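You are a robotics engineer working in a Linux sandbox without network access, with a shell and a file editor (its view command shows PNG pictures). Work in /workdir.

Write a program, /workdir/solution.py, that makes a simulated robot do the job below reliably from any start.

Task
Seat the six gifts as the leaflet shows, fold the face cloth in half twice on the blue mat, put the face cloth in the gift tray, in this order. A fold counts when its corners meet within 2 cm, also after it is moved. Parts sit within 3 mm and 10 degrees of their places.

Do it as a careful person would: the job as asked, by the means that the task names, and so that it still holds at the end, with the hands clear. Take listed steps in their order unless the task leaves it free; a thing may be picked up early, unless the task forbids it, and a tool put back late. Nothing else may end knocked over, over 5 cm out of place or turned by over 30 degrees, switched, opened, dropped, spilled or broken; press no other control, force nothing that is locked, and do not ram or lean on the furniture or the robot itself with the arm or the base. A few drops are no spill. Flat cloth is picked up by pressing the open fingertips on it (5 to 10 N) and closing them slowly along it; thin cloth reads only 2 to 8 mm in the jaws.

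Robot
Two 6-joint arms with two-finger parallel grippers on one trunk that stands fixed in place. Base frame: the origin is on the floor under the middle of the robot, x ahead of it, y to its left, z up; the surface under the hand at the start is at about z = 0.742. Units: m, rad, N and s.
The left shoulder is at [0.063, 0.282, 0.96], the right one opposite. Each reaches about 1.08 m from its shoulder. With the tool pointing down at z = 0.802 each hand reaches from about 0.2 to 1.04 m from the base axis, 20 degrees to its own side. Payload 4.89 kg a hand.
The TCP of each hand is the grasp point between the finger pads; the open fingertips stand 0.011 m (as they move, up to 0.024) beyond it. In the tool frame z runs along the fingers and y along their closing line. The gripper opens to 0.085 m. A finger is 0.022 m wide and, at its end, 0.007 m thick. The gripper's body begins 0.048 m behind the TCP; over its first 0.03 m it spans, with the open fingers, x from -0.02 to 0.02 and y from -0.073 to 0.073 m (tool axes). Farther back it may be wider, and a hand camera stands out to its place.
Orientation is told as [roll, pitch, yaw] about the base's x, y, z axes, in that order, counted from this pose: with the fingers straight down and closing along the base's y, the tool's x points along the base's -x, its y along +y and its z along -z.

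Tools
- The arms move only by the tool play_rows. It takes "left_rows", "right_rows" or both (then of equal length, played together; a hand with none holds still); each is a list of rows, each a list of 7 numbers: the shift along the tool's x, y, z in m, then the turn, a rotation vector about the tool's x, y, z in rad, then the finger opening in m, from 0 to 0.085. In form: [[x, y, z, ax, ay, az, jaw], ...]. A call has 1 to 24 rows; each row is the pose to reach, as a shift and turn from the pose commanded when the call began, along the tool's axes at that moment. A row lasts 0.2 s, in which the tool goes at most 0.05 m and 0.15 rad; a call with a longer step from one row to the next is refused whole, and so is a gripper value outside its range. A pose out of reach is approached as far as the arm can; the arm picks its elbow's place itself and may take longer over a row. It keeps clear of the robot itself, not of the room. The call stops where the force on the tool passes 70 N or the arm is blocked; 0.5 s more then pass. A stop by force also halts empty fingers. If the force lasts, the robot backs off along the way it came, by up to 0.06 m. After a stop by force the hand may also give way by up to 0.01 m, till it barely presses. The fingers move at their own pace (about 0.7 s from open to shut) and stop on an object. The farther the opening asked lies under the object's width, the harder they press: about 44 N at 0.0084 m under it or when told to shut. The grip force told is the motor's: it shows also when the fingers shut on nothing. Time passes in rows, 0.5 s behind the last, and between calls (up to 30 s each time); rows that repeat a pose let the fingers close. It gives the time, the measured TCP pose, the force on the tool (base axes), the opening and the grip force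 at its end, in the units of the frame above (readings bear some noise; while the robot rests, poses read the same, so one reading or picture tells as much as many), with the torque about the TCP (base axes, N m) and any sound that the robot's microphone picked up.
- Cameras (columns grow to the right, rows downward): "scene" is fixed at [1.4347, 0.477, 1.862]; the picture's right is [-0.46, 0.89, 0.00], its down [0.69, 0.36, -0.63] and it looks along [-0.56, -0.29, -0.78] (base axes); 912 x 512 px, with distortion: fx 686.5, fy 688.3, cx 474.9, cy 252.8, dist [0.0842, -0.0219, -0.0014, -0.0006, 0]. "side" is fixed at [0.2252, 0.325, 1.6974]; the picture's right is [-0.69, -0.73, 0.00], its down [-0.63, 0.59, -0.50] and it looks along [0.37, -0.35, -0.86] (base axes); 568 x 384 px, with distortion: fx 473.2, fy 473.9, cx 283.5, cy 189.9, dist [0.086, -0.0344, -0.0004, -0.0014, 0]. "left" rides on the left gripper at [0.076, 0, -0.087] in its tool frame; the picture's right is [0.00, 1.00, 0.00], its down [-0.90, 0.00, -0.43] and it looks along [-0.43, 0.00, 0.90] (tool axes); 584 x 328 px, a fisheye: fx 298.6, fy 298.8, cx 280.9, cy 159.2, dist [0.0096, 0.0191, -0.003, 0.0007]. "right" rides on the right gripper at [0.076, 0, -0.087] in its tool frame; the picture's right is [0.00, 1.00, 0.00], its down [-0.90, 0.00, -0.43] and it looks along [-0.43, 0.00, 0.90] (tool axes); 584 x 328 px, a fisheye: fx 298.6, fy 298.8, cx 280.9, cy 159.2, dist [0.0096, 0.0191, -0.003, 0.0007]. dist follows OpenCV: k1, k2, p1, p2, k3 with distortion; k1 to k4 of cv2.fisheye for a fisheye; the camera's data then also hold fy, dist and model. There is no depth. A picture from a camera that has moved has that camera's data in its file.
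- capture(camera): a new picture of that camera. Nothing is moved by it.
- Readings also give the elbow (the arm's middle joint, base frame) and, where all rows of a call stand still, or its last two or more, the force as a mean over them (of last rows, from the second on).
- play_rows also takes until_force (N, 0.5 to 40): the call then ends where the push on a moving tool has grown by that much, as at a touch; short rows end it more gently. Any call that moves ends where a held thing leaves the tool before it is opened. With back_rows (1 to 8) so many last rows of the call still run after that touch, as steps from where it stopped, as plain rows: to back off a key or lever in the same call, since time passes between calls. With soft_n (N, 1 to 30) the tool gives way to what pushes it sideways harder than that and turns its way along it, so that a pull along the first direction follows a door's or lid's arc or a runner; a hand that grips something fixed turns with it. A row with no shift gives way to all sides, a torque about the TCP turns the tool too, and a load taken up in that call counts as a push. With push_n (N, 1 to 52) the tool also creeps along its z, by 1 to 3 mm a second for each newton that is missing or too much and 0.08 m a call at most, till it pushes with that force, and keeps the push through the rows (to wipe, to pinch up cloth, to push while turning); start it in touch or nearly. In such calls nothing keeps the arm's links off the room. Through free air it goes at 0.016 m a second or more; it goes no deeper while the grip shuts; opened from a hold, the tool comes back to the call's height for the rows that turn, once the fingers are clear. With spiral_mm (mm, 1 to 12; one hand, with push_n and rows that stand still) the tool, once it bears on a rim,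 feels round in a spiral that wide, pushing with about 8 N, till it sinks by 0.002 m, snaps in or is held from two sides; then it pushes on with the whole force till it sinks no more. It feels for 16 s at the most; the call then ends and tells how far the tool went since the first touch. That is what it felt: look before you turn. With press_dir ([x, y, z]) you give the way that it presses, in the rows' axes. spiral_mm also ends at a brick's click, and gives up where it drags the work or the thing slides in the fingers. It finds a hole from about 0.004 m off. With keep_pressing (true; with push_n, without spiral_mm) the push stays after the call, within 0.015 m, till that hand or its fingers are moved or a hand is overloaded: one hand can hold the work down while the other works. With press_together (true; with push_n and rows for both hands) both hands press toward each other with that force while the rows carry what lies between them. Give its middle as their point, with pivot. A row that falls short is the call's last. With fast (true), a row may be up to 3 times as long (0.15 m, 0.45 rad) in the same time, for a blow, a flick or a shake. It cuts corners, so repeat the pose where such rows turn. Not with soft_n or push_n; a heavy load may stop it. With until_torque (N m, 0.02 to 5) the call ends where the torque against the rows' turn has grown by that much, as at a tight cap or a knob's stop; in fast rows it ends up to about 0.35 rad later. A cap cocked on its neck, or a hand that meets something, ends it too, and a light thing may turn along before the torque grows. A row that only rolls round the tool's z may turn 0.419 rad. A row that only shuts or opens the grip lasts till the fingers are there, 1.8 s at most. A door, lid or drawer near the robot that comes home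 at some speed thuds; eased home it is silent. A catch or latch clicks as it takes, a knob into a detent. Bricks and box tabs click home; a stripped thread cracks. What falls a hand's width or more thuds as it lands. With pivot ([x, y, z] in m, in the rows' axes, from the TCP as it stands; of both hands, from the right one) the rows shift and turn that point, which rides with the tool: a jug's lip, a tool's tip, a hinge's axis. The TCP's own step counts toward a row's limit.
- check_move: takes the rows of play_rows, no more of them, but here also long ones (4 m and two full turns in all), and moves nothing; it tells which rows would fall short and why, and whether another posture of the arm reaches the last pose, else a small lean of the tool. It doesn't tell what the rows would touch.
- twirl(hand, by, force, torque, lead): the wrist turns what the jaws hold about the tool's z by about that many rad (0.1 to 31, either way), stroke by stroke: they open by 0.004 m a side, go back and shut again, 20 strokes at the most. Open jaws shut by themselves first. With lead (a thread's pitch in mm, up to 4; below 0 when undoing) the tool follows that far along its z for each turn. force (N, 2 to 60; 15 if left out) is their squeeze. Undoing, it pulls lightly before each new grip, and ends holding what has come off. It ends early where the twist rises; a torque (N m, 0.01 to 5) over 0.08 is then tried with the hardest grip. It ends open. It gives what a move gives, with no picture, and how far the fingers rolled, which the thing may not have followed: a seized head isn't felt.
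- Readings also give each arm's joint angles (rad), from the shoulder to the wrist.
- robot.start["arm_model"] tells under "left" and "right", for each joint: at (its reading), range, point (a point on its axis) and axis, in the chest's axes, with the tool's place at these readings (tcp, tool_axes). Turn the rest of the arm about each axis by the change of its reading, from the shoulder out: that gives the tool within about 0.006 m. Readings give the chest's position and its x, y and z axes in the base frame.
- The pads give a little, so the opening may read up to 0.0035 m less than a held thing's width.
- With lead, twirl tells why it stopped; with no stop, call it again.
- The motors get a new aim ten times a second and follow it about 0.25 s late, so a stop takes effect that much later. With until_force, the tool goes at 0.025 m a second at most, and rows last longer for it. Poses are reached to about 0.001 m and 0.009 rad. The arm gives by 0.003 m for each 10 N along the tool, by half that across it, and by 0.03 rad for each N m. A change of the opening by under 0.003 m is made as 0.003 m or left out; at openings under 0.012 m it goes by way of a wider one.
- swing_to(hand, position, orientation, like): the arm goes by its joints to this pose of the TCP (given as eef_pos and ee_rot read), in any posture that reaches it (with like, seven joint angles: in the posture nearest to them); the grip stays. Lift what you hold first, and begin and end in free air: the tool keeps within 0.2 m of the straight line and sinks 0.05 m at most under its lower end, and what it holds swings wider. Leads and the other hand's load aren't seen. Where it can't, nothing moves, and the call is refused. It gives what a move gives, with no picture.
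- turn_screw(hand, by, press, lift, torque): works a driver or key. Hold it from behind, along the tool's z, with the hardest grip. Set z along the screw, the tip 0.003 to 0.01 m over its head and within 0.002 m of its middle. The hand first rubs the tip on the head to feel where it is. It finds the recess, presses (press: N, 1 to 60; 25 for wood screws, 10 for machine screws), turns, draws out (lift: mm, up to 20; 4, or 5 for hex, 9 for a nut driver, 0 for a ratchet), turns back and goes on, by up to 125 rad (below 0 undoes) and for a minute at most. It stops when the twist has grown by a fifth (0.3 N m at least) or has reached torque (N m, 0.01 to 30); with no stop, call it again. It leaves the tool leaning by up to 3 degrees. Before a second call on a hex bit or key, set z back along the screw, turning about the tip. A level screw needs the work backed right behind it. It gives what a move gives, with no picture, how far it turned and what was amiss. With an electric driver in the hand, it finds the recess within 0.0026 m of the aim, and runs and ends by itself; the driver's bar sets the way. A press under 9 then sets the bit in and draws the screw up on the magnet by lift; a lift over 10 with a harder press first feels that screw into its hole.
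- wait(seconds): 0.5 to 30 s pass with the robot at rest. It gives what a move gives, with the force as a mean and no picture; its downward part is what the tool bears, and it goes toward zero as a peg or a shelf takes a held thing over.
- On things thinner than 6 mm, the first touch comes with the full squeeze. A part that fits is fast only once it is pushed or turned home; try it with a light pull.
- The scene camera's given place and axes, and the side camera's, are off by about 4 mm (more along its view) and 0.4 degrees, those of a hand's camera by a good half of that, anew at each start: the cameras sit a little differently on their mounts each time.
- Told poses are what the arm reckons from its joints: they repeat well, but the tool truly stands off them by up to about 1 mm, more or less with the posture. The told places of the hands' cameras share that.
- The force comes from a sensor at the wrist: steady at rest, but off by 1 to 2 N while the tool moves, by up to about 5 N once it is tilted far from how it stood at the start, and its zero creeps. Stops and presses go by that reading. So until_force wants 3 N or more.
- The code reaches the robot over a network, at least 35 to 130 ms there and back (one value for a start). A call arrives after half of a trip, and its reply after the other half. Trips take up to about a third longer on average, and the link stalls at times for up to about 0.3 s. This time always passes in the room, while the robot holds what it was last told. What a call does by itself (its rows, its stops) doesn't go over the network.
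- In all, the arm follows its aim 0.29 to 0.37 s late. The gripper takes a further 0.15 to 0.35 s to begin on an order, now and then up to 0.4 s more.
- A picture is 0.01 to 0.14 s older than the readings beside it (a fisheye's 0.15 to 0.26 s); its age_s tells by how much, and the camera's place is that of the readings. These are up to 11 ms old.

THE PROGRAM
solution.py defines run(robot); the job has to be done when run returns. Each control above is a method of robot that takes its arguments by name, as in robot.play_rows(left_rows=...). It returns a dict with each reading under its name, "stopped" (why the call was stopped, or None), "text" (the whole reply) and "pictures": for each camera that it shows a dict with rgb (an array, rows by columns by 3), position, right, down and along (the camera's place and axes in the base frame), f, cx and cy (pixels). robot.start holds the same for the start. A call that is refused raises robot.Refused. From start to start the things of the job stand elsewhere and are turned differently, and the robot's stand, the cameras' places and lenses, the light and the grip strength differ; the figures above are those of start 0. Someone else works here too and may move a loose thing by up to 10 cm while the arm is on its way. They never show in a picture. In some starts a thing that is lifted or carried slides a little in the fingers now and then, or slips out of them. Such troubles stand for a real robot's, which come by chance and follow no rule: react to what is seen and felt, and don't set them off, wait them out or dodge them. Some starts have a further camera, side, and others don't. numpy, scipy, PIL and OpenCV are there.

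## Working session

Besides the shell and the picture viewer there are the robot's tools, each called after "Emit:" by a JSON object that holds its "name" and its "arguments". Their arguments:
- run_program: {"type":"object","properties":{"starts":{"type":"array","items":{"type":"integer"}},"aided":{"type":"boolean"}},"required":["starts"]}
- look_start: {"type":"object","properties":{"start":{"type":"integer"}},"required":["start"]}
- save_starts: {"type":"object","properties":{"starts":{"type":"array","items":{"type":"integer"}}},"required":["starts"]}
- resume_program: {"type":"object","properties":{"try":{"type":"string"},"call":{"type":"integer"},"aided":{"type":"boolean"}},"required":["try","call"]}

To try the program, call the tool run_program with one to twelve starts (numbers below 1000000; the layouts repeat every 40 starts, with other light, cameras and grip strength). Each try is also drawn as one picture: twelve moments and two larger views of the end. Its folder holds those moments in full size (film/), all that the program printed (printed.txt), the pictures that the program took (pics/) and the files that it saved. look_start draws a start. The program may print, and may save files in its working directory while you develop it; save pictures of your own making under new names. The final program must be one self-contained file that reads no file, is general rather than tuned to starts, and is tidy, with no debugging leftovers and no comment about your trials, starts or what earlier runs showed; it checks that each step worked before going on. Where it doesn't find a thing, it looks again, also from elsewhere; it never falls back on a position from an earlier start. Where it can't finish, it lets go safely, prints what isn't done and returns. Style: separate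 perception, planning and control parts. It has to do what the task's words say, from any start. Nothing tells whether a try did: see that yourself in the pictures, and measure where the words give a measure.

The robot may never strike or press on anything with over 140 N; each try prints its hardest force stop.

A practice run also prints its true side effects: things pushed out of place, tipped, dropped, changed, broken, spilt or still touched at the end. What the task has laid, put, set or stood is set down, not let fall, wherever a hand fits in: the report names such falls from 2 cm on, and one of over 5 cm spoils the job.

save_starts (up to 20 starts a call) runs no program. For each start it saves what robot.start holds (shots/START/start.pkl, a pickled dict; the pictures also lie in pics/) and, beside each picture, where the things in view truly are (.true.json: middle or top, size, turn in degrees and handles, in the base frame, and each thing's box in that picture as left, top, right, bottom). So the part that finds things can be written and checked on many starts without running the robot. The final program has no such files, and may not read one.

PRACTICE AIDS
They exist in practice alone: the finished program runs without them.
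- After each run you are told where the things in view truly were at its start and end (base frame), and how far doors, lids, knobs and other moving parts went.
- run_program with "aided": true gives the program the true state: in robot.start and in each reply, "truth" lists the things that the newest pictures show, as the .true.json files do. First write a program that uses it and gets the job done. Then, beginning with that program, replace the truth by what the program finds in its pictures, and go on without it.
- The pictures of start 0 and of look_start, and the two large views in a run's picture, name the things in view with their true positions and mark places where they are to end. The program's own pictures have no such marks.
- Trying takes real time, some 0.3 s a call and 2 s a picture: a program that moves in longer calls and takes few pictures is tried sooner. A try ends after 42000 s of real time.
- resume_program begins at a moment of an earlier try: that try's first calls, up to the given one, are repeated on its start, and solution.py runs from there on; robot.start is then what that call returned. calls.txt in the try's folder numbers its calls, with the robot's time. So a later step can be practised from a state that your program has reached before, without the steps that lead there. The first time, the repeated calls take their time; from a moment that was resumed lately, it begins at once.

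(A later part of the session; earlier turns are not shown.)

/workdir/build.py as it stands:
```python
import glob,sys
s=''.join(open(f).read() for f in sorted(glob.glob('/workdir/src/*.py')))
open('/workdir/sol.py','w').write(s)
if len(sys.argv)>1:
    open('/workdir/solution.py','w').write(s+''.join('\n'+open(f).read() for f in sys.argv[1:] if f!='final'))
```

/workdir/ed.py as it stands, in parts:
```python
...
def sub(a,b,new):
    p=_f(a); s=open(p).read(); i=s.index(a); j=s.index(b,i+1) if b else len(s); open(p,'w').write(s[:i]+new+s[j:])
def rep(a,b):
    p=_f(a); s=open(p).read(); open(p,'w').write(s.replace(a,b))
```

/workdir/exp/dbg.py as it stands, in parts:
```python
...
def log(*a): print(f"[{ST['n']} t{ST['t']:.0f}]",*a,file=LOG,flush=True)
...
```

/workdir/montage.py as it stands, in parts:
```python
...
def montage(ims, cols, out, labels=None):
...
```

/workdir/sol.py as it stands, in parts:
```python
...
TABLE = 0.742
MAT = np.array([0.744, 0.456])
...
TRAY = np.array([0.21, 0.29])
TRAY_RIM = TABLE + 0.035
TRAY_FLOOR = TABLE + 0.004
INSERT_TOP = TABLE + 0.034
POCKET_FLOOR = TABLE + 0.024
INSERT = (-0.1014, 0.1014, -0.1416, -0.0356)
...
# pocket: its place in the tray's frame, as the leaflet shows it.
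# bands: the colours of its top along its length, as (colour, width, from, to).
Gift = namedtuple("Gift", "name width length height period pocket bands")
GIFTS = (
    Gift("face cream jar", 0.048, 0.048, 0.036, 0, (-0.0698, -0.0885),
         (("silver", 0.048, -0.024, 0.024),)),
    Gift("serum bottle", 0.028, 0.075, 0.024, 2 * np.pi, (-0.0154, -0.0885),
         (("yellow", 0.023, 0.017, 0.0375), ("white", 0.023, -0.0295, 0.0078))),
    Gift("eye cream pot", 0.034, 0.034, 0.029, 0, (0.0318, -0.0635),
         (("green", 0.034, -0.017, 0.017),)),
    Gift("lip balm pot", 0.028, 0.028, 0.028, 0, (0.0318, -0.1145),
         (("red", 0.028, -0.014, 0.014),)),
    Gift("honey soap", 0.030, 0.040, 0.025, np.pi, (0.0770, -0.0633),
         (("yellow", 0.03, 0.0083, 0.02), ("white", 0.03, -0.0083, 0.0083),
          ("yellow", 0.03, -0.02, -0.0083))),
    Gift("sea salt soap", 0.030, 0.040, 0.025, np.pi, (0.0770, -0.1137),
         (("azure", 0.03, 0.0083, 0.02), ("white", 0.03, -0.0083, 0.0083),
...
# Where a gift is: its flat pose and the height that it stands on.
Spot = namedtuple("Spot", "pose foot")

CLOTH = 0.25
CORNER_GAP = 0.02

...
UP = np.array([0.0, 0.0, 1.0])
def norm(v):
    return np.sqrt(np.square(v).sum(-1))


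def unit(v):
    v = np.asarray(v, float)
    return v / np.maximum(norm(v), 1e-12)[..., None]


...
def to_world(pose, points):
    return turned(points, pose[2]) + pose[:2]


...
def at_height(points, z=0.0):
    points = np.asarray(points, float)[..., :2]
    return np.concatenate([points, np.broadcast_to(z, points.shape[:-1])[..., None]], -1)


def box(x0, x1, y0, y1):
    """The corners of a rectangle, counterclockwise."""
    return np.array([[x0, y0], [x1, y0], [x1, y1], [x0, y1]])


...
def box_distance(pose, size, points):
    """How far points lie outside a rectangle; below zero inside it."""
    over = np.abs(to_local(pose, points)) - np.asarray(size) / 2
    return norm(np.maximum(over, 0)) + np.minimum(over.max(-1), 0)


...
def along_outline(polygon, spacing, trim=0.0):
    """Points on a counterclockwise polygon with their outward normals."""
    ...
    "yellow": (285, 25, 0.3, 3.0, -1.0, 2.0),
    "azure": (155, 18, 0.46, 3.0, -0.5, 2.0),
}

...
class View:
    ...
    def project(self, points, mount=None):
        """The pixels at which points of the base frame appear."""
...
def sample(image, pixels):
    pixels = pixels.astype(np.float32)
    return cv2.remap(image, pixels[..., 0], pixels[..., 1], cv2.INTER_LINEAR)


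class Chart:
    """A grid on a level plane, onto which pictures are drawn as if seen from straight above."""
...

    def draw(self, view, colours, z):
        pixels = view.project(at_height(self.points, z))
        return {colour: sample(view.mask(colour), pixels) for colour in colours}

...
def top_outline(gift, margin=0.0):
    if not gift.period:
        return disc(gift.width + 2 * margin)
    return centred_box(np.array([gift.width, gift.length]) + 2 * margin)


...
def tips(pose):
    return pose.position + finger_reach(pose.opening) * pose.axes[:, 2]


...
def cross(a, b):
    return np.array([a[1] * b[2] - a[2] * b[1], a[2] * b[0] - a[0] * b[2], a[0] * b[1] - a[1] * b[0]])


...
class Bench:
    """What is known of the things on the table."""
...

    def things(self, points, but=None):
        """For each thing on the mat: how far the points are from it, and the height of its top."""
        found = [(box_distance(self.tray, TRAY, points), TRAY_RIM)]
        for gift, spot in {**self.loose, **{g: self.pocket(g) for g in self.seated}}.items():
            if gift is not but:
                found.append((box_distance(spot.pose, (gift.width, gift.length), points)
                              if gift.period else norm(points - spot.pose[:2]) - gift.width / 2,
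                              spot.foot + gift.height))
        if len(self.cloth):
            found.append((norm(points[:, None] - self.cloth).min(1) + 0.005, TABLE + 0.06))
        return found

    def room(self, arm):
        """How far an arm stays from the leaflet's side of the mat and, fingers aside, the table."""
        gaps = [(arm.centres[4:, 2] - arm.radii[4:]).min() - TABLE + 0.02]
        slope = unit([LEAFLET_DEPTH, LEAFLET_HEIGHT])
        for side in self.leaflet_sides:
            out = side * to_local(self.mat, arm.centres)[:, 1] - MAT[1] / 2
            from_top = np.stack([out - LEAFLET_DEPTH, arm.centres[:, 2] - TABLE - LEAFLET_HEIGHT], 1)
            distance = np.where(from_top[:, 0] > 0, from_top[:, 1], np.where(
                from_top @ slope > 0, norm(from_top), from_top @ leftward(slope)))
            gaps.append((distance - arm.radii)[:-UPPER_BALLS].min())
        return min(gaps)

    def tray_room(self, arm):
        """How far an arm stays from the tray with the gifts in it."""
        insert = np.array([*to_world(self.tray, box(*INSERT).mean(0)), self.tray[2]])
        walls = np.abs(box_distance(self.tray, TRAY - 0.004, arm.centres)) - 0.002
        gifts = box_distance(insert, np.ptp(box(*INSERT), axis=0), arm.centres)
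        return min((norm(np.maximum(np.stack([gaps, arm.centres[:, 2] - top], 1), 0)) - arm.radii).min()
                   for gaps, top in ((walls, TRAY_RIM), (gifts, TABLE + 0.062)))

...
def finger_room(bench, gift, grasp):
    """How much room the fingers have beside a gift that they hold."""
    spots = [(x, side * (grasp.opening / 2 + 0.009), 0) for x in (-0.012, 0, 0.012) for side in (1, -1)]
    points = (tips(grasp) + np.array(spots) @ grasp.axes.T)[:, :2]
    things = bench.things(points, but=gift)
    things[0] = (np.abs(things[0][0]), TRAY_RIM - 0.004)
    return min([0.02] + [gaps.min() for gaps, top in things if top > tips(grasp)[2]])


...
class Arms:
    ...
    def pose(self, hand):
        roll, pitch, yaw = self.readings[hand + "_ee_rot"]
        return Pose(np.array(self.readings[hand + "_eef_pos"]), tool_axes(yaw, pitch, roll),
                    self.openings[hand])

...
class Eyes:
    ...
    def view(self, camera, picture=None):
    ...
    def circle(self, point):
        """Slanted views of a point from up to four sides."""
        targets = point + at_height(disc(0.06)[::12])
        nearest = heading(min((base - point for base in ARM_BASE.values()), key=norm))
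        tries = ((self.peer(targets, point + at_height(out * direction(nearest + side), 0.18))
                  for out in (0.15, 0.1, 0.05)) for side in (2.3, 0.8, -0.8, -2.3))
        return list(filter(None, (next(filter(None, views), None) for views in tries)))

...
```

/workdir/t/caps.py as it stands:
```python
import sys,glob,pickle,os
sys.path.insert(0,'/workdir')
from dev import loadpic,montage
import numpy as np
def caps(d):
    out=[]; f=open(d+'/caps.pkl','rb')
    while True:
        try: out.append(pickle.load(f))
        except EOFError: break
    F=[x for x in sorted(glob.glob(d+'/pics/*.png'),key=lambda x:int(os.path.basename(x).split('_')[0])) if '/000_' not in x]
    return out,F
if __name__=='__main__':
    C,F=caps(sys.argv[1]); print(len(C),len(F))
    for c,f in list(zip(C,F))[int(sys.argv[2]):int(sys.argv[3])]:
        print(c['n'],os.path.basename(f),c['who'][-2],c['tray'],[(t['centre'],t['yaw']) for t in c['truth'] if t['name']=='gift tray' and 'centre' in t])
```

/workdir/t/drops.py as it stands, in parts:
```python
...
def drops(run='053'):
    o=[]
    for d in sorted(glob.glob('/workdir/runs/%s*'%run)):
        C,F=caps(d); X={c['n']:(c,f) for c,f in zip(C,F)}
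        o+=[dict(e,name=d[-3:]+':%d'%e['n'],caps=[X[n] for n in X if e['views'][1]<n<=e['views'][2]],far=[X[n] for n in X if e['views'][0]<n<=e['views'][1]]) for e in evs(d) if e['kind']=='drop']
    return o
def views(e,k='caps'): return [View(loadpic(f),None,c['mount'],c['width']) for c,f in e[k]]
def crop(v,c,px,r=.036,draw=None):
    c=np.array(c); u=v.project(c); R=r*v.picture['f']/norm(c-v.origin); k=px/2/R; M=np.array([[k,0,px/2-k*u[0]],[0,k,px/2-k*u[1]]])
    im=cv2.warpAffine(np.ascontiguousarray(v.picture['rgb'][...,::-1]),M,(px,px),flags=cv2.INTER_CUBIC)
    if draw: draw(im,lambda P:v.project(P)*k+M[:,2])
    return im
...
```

```bash
cd /workdir && cp -r src src_old5 && cat ed.py && python - <<'E'
from ed import *
rep('''# bands: the colours of its top along its length, as (colour, width, from, to).
Gift = namedtuple("Gift", "name width length height period pocket bands")''','''# coat: the colours of its body and of its lid or cap.
# bands: the colours of its top along its length, as (colour, width, from, to).
Gift = namedtuple("Gift", "name width length height period pocket coat bands")''')
for a,c in (("(-0.0698, -0.0885),",'("white", "metal")'),("(-0.0154, -0.0885),",'("navy", "yellow")'),("(0.0318, -0.0635),",'("mint", "deep green")'),("(0.0318, -0.1145),",'("white", "red")'),("(0.0770, -0.0633),",'("yellow", "yellow")'),("(0.0770, -0.1137),",'("azure", "azure")')):
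    rep(a,a+' '+c+',')
rep('''Spot = namedtuple("Spot", "pose foot")
''','''Spot = namedtuple("Spot", "pose foot")
# How a gift lies that may have tipped over: its middle, and its own axes as columns.
Lie = namedtuple("Lie", "centre axes")
''')
rep('''    "azure": (155, 18, 0.46, 3.0, -0.5, 2.0),
''','''    "azure": (155, 18, 0.46, 3.0, -0.8, 2.0),
    "navy": (120, 17, 0.4, 3.0, -1.5, 0.6),
    "mint": (228, 28, 0.09, 0.36, -0.5, 2.0),
    "deep green": (222, 28, 0.36, 3.0, -1.5, 2.0),
    "metal": (0, 180, -1.0, 3.0, -3.0, 0.35),
''')
rep('''        found = [(box_distance(self.tray, TRAY, points), TRAY_RIM)]
''','''        outside = box_distance(self.tray, TRAY, points)
        found = [(outside, TRAY_FLOOR), (np.abs(outside + 0.002) - 0.002, TRAY_RIM),
                 (self.insert_distance(points), INSERT_TOP)]
''')
rep('''    def things(self''','''    def insert_distance(self, points):
        insert = np.array([*to_world(self.tray, box(*INSERT).mean(0)), self.tray[2]])
        return box_distance(insert, np.ptp(box(*INSERT), axis=0), points)

    def things(self''')
rep('''        insert = np.array([*to_world(self.tray, box(*INSERT).mean(0)), self.tray[2]])
        walls =''','''        walls =''')
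rep('''        gifts = box_distance(insert, np.ptp(box(*INSERT), axis=0), arm.centres)
''','''        gifts = self.insert_distance(arm.centres)
''')
rep('''    things = bench.things(points, but=gift)
    things[0] = (np.abs(things[0][0]), TRAY_RIM - 0.004)
    return min([0.02] + [gaps.min() for gaps, top in things if top > tips(grasp)[2]])''','''    return min([0.02] + [gaps.min() for gaps, top in bench.things(points, but=gift) if top > tips(grasp)[2]])''')
rep('''    def room(self, arm):''','''    def tops(self, points, reach, but=None):
        """The height of the highest thing within reach of each point."""
        return np.max([np.where(gaps < reach, top, TABLE) for gaps, top in self.things(points[:, :2], but)], 0)

    def ground(self, chart, but):
        """For each cell of a chart: the least and the greatest height at which a gift may rest there."""
        least = np.where(self.insert_distance(chart.points) < -0.005, POCKET_FLOOR, TABLE)
        return np.array([least, [self.tops(row, 0.012, but) for row in chart.points]])

    def room(self, arm):''')
E
cat > src/22_see_lie.py <<'E'
# Points on a gift's surface with their normals and colours, and points on its edges with the edge's
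# way and the normals of the two faces that meet there.
Skin = namedtuple("Skin", "points normals colours edges ways faces")
QUARTER_TURNS = Rotation.create_group("O").as_matrix().round()


def gift_size(gift):
    return np.array([gift.width, gift.length, gift.height])


def gift_skin(gift):
    spacing, top, seam = np.cbrt(gift_size(gift).prod()) / 6, gift.height / 2, 0.13 * gift.height
    outline = top_outline(gift) if gift.period else top_outline(gift)[::2]
    rim, outward = along_outline(outline, spacing)
    grid = Chart(np.zeros(3), gift_size(gift)[:2], spacing).points.reshape(-1, 2)
    face = grid[(((grid[:, None] - rim) * outward).sum(-1) < -0.001).all(1)]
    outward, levels = at_height(outward), np.linspace(-0.8, 0.8, 5) * top
    points = np.vstack([at_height(face, top), at_height(face, -top)] + [at_height(rim, z) for z in levels])
    normals = np.vstack([[UP] * len(face), [-UP] * len(face)] + [outward] * len(levels))
    edges = [(at_height(point, z), np.cross(UP, out), (out, out if z == seam else np.sign(z) * UP))
             for z in (top, -top, seam)[:2 if gift.period else 3] for point, out in zip(rim, outward)]
    if gift.period:
        edges += [(at_height(corner, z), UP, at_height(np.diag(np.sign(corner)))) for corner in outline for z in levels]
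    edges, ways, faces = map(np.array, zip(*edges))
    _, cap_width, cap_start, _ = gift.bands[0]
    colours = np.array(gift.coat, object)[np.int8(points[:, 1] > cap_start if gift.period else points[:, 2] > seam)]
    for colour, width, start, end in gift.bands:
        inside = (np.abs(face[:, 0]) < width / 2) & (face[:, 1] > start) & (face[:, 1] < end)
        colours[:len(face)][inside & (colour in ("white", "silver"))] = colour
    for spots in (points, edges):
        spots[spots[:, 1] > cap_start, 0] *= cap_width / gift.width
    return Skin(points, normals, colours, edges, ways, faces)


class Sighting:
    """What one view shows of a gift's colours and of edges, drawn on a chart."""

    HEIGHT = TABLE + 0.03

    def __init__(self, view, chart, skin):
        self.chart, self.skin, self.origin = chart, skin, view.origin
        names, self.layer_of = np.unique(skin.colours, return_inverse=True)
        layers = chart.draw(view, [*names, "seen"], self.HEIGHT)
        self.seen = cv2.erode(layers.pop("seen"), np.ones((3, 3)))
        self.colours = {name: self._standing_out(mask) if name != "metal" else 0.4 * mask
                        for name, mask in layers.items()}
        self.layers = np.array([cv2.GaussianBlur(self.colours[name], (0, 0), 1.0) for name in names])
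        logs = sample(np.log(view.rgb + 12), view.project(at_height(chart.points, self.HEIGHT)))
        across, down = (ndimage.gaussian_filter(logs, (0.8, 0.8, 0), order) for order in ((0, 1, 0), (1, 0, 0)))
        grain = ((across + 1j * down) ** 2).mean(-1)
        self.grain = self.seen * grain / (np.abs(grain) + 0.025 ** 2)

    def _standing_out(self, mask):
        """A colour counts the less, the more of it lies around."""
        size = (2 * int(0.05 / self.chart.cell) + 1,) * 2
        around = cv2.blur(mask, size) / (cv2.blur(self.seen, size) + 0.01)
        return mask * np.clip(1.5 - 2 * around, 0, 1)

    def _cells(self, centres, axes, points):
        rays = (centres - self.origin)[:, None] + points @ axes.transpose(0, 2, 1)
        rays /= rays[..., 2:]
        return self.chart.index(self.origin[:2] + rays[..., :2] * (self.HEIGHT - self.origin[2])), rays

    def rate(self, centres, axes):
        """For many lies of the gift: how well its colours and edges agree with the view."""
        skin = self.skin
        toward = unit(np.einsum("ni,nij->nj", self.origin - centres, axes))
        facing = np.maximum(toward @ skin.normals.T - 0.07, 0)
        cells, _ = self._cells(centres, axes, skin.points)
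        coloured = (self.layers[(self.layer_of, *cells)] * facing).sum(1) / facing.sum(1)
        cells, rays = self._cells(centres, axes, skin.edges)
        ways = skin.ways @ axes.transpose(0, 2, 1)
        ways = (ways - ways[..., 2:] * rays)[..., :2] @ (np.array([1, 1j]) * np.exp(-1j * self.chart.pose[2]))
        shown = np.abs(ways) * np.clip(10 * np.einsum("ni,kfi->nkf", toward, skin.faces).max(-1) - 0.5, 0, 1)
        edged = -(self.grain[cells] * np.conj(ways) / (ways + 1e-9)).real
        return coloured, (edged * shown).sum(1) / shown.sum(1)


def find_lie(views, gift, chart, ground):
    """A score from 0 to 1 and the lie of a gift on a chart, however it has fallen.

    Many guesses each climb toward a better score, and the worse ones are dropped by and by.
    """
    skin, random = gift_skin(gift), np.random.default_rng(0)
    sightings = [Sighting(view, chart, skin) for view in views]

    def rated(centres, axes):
        spots = skin.edges[::2] @ axes.transpose(0, 2, 1)
        low, high = (ground[(slice(None), *chart.index(centres[:, None] + spots))] - spots[..., 2]).max(-1)
        centres[:, 2] = np.clip(centres[:, 2], low - 0.001, high + 0.001)
        coloured, edged = np.mean([sighting.rate(centres, axes) for sighting in sightings], 0)
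        return 0.6 * coloured + 0.4 * edged + 0.01 * axes[:, 2, 2], centres, axes

    def guesses(count):
        telling = [colour for colour in gift.coat if colour not in ("white", "metal")] or ["white"]
        votes = np.sum([sighting.colours[colour] for sighting in sightings for colour in telling], 0)
        votes = np.float64(cv2.GaussianBlur(votes, (0, 0), 0.008 / chart.cell).ravel()) ** 3 + 1e-9
        places = random.choice(chart.points.reshape(-1, 2), count, p=votes / votes.sum())
        spins = Rotation.from_rotvec(random.uniform(0, 2 * np.pi, (count, 1)) * UP).as_matrix()
        return at_height(places, TABLE + random.uniform(0, 0.08, count)), spins @ random.choice(QUARTER_TURNS, count)

    scores, centres, axes = map(np.concatenate, zip(*(rated(*guesses(1000)) for _ in range(8))))
    for kept, step in zip(np.geomspace(500, 8, 36).astype(int), np.geomspace(0.004, 0.0004, 36)):
        parents = np.argsort(-scores)[:kept].repeat(1000 // kept)
        steps = step * random.lognormal(0, 0.6, (len(parents), 1)) * (np.diff(parents, prepend=-1) == 0)[:, None]
        shifts, turns = random.normal(size=(2, len(parents), 3)) * steps
        tried = Rotation.from_rotvec(turns / 0.02).as_matrix() @ axes[parents]
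        flipped = steps[:, 0] > 2 * step
        tried[flipped], shifts[flipped] = axes[parents[flipped]] @ random.choice(QUARTER_TURNS, flipped.sum()), 0
        scores, centres, axes = rated(centres[parents] + shifts, tried)
        best = scores.reshape(kept, -1).argmax(1) + np.arange(kept) * (1000 // kept)
        scores, centres, axes = scores[best], centres[best], axes[best]
    return scores.max(), Lie(centres[scores.argmax()], axes[scores.argmax()])


E
python - <<'E'
from ed import *
rep('''    def draw(self, view, colours, z):''','''    def index(self, points):
        """The rows and columns of the cells that are nearest to points."""
        cells = np.clip(self.cells(points) + 0.5, 0, 2 * self.half).astype(int)
        return cells[..., 1], cells[..., 0]

    def draw(self, view, colours, z):''')
E
python build.py; cat > t/lie.py <<'E'
from drops import *
def bench_of(e):
    b=Bench(); c=e['caps'][0][0]; b.mat,b.tray=c['mat'],c['tray']; b.seated={GIFTS[k] for k in e['seated']}; b.loose={GIFTS[k]:Spot(*v) for k,v in e['loose'].items()}; return b
def drawer(g,lie,v):
    sk=gift_skin(g); to=unit((v.origin-lie.centre)@lie.axes); vis=(sk.faces@to).max(1)>0.05
    def d(im,pr):
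        for p,q in zip(pr(lie.centre+sk.edges[vis]@lie.axes.T),sk.edges[vis]): cv2.circle(im,tuple(np.int32(p)),1,(0,0,255) if q[2]>g.height*.49 else (0,255,0),-1)
    return d
def one(e):
    if e['name']=='273:115': e['g']=5
    g=GIFTS[e['g']]; b=bench_of(e); t=e['true']; c=np.array(t['centre']); V=views(e,K); t0=time.time()
    ch=Chart((*c[:2]+.005,0),(.16,.16),.001) if K=='caps' else Chart(b.mat,MAT+(.3,.1),.002)
    s,lie=find_lie(V,g,ch,b.ground(ch,g)); tilt=np.degrees(np.arccos(np.clip(lie.axes[2,2],-1,1)))
    r=np.mean([Sighting(v,ch,gift_skin(g)).rate(lie.centre[None],lie.axes[None]) for v in V],0).ravel()
    txt='%s %s s %.2f %s err %s tilt %.0f/%d %.0fs'%(e['name'],g.name[:5],s,r.round(2),((lie.centre-c)*1000).round(),tilt,t['tilt'],time.time()-t0)
    I=[crop(v,c,110,.046 if e['g']<2 else .032,drawer(g,lie,v)) for v in V]
    return txt,np.hstack((I+[I[0]*0]*3)[:4]),norm(lie.centre-c)>(.003 if K=='caps' else .015) or K=='caps' and abs(tilt-t['tilt'])>8
K=sys.argv[1] if len(sys.argv)>1 else 'caps'
if __name__=='__main__':
    import multiprocessing as mp
    D=sorted(drops(),key=lambda e:e['g']); D=[e for e in D if len(sys.argv)<3 or str(e['g']) in sys.argv[2]]
    R=mp.Pool(2).map(one,D,1)
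    for r in R: print(r[0],'BAD'*int(r[2]))
    montage([r[1] for r in R],4,'v/m0.png',[e['name'] for e in D])
E
export OMP_NUM_THREADS=1 OPENBLAS_NUM_THREADS=1; time python t/lie.py
```

```text
import glob
def _f(a):
    F=[f for f in sorted(glob.glob('/workdir/src/*.py')) if a in open(f).read()]; assert len(F)==1 and open(F[0]).read().count(a)==1,(a,F); return F[0]
def sub(a,b,new):
    p=_f(a); s=open(p).read(); i=s.index(a); j=s.index(b,i+1) if b else len(s); open(p,'w').write(s[:i]+new+s[j:])
def rep(a,b):
    p=_f(a); s=open(p).read(); open(p,'w').write(s.replace(a,b))
273:63 face  s 0.33 [0.35 0.28] err [-88.  25.  17.] tilt 56/0 4s BAD
276:85 face  s 0.56 [0.37 0.83] err [-2.  1. -0.] tilt 1/0 4s 
281:149 face  s 0.67 [0.54 0.85] err [ 1.  0. -0.] tilt 1/0 4s 
285:84 face  s 0.25 [0.24 0.28] err [37. 36. -3.] tilt 97/90 4s BAD
311:115 face  s 0.64 [0.5  0.83] err [ 1.  1. -0.] tilt 67/69 4s 
276:35 serum s 0.52 [0.41 0.66] err [-1.  1. -1.] tilt 2/1 5s 
281:88 serum s 0.62 [0.57 0.7 ] err [-0.  0. -1.] tilt 93/90 5s 
285:59 serum s 0.52 [0.46 0.58] err [-1.  0. -1.] tilt 4/0 5s 
290:84 serum s 0.67 [0.61 0.76] err [-1.  1.  1.] tilt 89/180 5s BAD
311:142 serum s 0.68 [0.65 0.75] err [-0. -0. -0.] tilt 177/180 6s 
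276:158 eye c s 0.57 [0.57 0.6 ] err [-1.  0. -0.] tilt 177/180 4s 
290:37 eye c s 0.81 [0.82 0.8 ] err [-0. -1. -0.] tilt 87/90 4s 
311:88 eye c s 0.80 [0.82 0.76] err [0. 0. 0.] tilt 30/29 4s 
273:89 lip b s 0.74 [0.72 0.76] err [1. 0. 0.] tilt 86/90 4s 
276:110 lip b s 0.82 [0.77 0.86] err [-1. -0.  1.] tilt 2/0 4s 
311:62 lip b s 0.78 [0.68 0.91] err [1. 1. 1.] tilt 1/0 3s 
273:115 sea s s 0.73 [0.7  0.76] err [-0.  0.  1.] tilt 1/0 5s 
276:60 honey s 0.85 [0.89 0.77] err [-1. -0.  0.] tilt 1/0 5s 
281:35 honey s 0.91 [0.93 0.9 ] err [0. 1. 1.] tilt 179/180 4s 
281:61 sea s s 0.79 [0.8  0.76] err [ 0.  0. -0.] tilt 1/2 5s 
285:112 sea s s 0.82 [0.83 0.79] err [0. 0. 0.] tilt 1/0 5s 
290:112 sea s s 0.81 [0.84 0.74] err [ 0. -1. -1.] tilt 22/22 4s 
311:36 sea s s 0.80 [0.83 0.75] err [ 0. -1. -1.] tilt 90/90 5s 
real	0m56.137s
user	1m32.967s
sys	0m11.380s
```

View /workdir/v/m0.png

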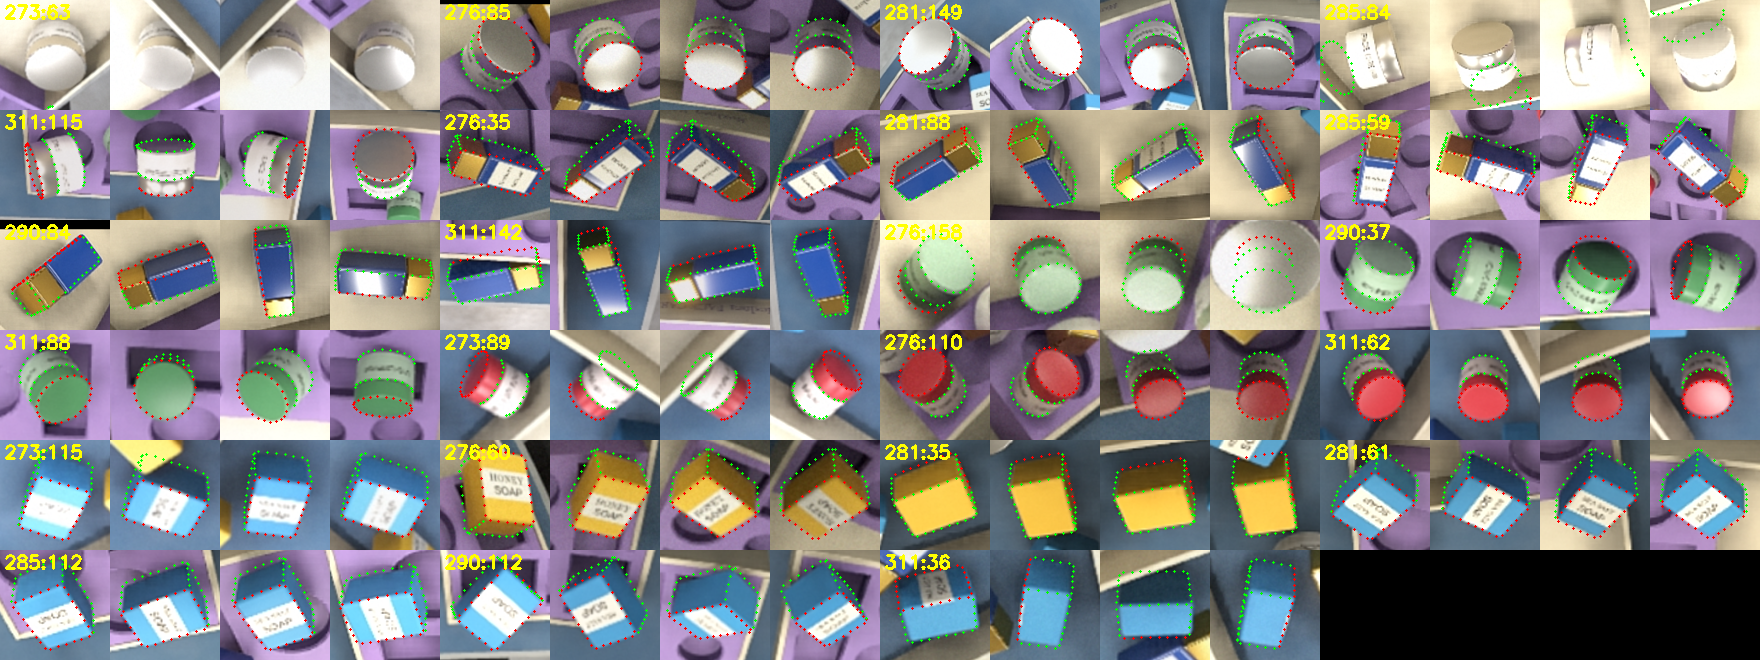

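```bash
cd /workdir && python - <<'E'
from ed import *
rep('"navy": (120, 17, 0.4, 3.0, -1.5, 0.6)','"navy": (113, 25, 0.14, 3.0, -1.8, 0.6)')
rep('''[*names, "seen"], self.HEIGHT)
        self.seen = cv2.erode(layers.pop("seen"), np.ones((3, 3)))
        self.colours = {name: self._standing_out(mask) if name != "metal" else 0.4 * mask
                        for name, mask in layers.items()}''','''[*names, "seen", "mat"], self.HEIGHT)
        self.seen = cv2.erode(layers["seen"], np.ones((3, 3)))
        self.colours = {name: 0.4 * layers[name] if name == "metal"
                        else self._standing_out(layers[name] * (1 - layers["mat"])) for name in names}''')
rep('''    def _cells(self''','''    def hints(self, gift):
        """Where the gift may be: at its colours or, if it has none, where edges run all ways."""
        if "metal" not in gift.coat:
            return sum(self.colours[colour] for colour in gift.coat if colour != "white")
        edges, straight = (ndimage.gaussian_filter(image, 0.012 / self.chart.cell)
                           for image in (np.abs(self.grain), self.grain ** 2 / (np.abs(self.grain) + 1e-9)))
        return (edges - np.abs(straight)) * self.plain

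    def _cells(self''')
rep('''        self.layers = np''','''        self.plain = cv2.GaussianBlur(layers["white"], (0, 0), 0.008 / chart.cell)
        self.layers = np''')
rep('[*names, "seen", "mat"]','[*names, "seen", "mat", "white"]')
sub('''        telling = [colour''','''        votes = np.float64''','''        votes = sum(sighting.hints(gift) for sighting in sightings)
''')
E
python build.py; export OMP_NUM_THREADS=1 OPENBLAS_NUM_THREADS=1; python t/lie.py caps 01; python t/lie.py far
```

```text
273:63 face  s 0.31 [0.29 0.33] err [-68. -25.   5.] tilt 80/0 4s BAD
276:85 face  s 0.56 [0.37 0.82] err [-2.  0. -0.] tilt 1/0 4s 
281:149 face  s 0.68 [0.54 0.85] err [ 1.  0. -0.] tilt 1/0 4s 
285:84 face  s 0.31 [0.12 0.59] err [ 0. -0. -1.] tilt 89/90 4s 
311:115 face  s 0.64 [0.5  0.83] err [ 1.  1. -0.] tilt 67/69 4s 
276:35 serum s 0.61 [0.56 0.66] err [-1.  1. -0.] tilt 3/1 6s 
281:88 serum s 0.71 [0.72 0.71] err [-0.  0. -1.] tilt 87/90 5s 
285:59 serum s 0.65 [0.68 0.58] err [-0. -0.  0.] tilt 2/0 6s 
290:84 serum s 0.82 [0.83 0.83] err [-2.  2.  1.] tilt 179/180 6s 
311:142 serum s 0.72 [0.71 0.76] err [-0.  0. -0.] tilt 178/180 5s 
273:63 face  s 0.36 [0.33 0.43] err [456.  -1.   6.] tilt 138/0 5s BAD
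276:85 face  s 0.42 [0.37 0.5 ] err [ 184. -331.  -23.] tilt 57/0 5s BAD
281:149 face  s 0.50 [0.49 0.5 ] err [-1. -1. -5.] tilt 9/0 5s 
285:84 face  s 0.47 [0.41 0.54] err [  87. -168.    0.] tilt 56/90 5s BAD
311:115 face  s 0.57 [0.48 0.7 ] err [3. 1. 2.] tilt 65/69 5s 
276:35 serum s 0.51 [0.46 0.55] err [-0. -1.  5.] tilt 7/1 6s 
281:88 serum s 0.70 [0.75 0.63] err [-1. -1. -2.] tilt 81/90 6s 
285:59 serum s 0.59 [0.62 0.54] err [-1. -2. -1.] tilt 4/0 6s 
290:84 serum s 0.43 [0.45 0.4 ] err [ 2. -0. -0.] tilt 76/180 5s 
311:142 serum s 0.62 [0.72 0.5 ] err [ 3. -2.  7.] tilt 168/180 6s 
276:158 eye c s 0.38 [0.42 0.34] err [-4. -6.  9.] tilt 138/180 4s 
290:37 eye c s 0.66 [0.67 0.63] err [-0.  2.  3.] tilt 88/90 4s 
311:88 eye c s 0.52 [0.52 0.5 ] err [2. 1. 4.] tilt 35/29 4s 
273:89 lip b s 0.61 [0.55 0.7 ] err [ 1. -1. -1.] tilt 89/90 4s 
276:110 lip b s 0.59 [0.62 0.53] err [-7. -3.  8.] tilt 41/0 4s 
311:62 lip b s 0.66 [0.68 0.62] err [ 3. -1.  4.] tilt 15/0 4s 
273:115 sea s s 0.53 [0.41 0.68] err [ 1. -1.  1.] tilt 6/0 4s 
276:60 honey s 0.53 [0.55 0.48] err [ 1. -1.  8.] tilt 19/0 4s 
281:35 honey s 0.76 [0.84 0.66] err [ 2. -1.  1.] tilt 176/180 4s 
281:61 sea s s 0.63 [0.61 0.65] err [ 1.  1. -0.] tilt 1/2 5s 
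285:112 sea s s 0.67 [0.63 0.69] err [-0. -1.  3.] tilt 7/0 4s 
290:112 sea s s 0.21 [0.19 0.22] err [0. 4. 2.] tilt 38/22 4s 
311:36 sea s s 0.52 [0.54 0.49] err [-2. -3.  2.] tilt 88/90 4s 
```

```bash
cd /workdir && python - <<'E'
from ed import *
rep('''        return 0.6 * coloured + 0.4 * edged + 0.01 * axes[:, 2, 2], centres, axes''','''        return share * coloured + (1 - share) * edged + 0.01 * axes[:, 2, 2], centres, axes''')
rep('''    sightings = [Sighting(view, chart, skin) for view in views]
''','''    sightings = [Sighting(view, chart, skin) for view in views]
    share = 0.25 if "metal" in gift.coat else 0.6
''')
E
python build.py; export OMP_NUM_THREADS=1 OPENBLAS_NUM_THREADS=1; python t/lie.py caps 0; python t/lie.py far 0
cat > t/d4.py <<'E'
from lie import *
ims=[]
for e in drops():
    if e['name'] in('273:63','276:85','285:84'):
        g=GIFTS[0]; b=bench_of(e); ch=Chart(b.mat,MAT+(.3,.1),.002); V=views(e,'far'); S=[Sighting(v,ch,gift_skin(g)) for v in V]
        for v in V[2:]: ims.append(np.uint8(sample(v.rgb,v.project(at_height(ch.points,TABLE+.03)))[...,::-1]).copy())
        h=sum(s.hints(g) for s in S)**3; ims.append(np.uint8(np.dstack([h/h.max()*255]*3)))
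montage(ims,3,'v/m0.png',['']*len(ims))
E
python t/d4.py
```

```text
273:63 face  s 0.45 [0.13 0.54] err [-0.  0. -0.] tilt 1/0 4s 
276:85 face  s 0.72 [0.37 0.83] err [-2.  0. -0.] tilt 1/0 4s 
281:149 face  s 0.78 [0.54 0.85] err [ 1.  0. -0.] tilt 2/0 4s 
285:84 face  s 0.47 [0.12 0.59] err [ 0. -0. -1.] tilt 89/90 4s 
311:115 face  s 0.75 [0.5  0.83] err [1. 1. 0.] tilt 66/69 4s 
273:63 face  s 0.45 [0.24 0.51] err [ 98. -64.  10.] tilt 61/0 5s BAD
276:85 face  s 0.48 [0.36 0.51] err [ 177. -331.  -23.] tilt 59/0 5s BAD
281:149 face  s 0.56 [0.26 0.66] err [ -12. -233.  -24.] tilt 66/0 5s BAD
285:84 face  s 0.57 [0.23 0.68] err [ 64. -57.   1.] tilt 65/90 4s BAD
311:115 face  s 0.65 [0.48 0.7 ] err [2. 2. 2.] tilt 66/69 5s 
```

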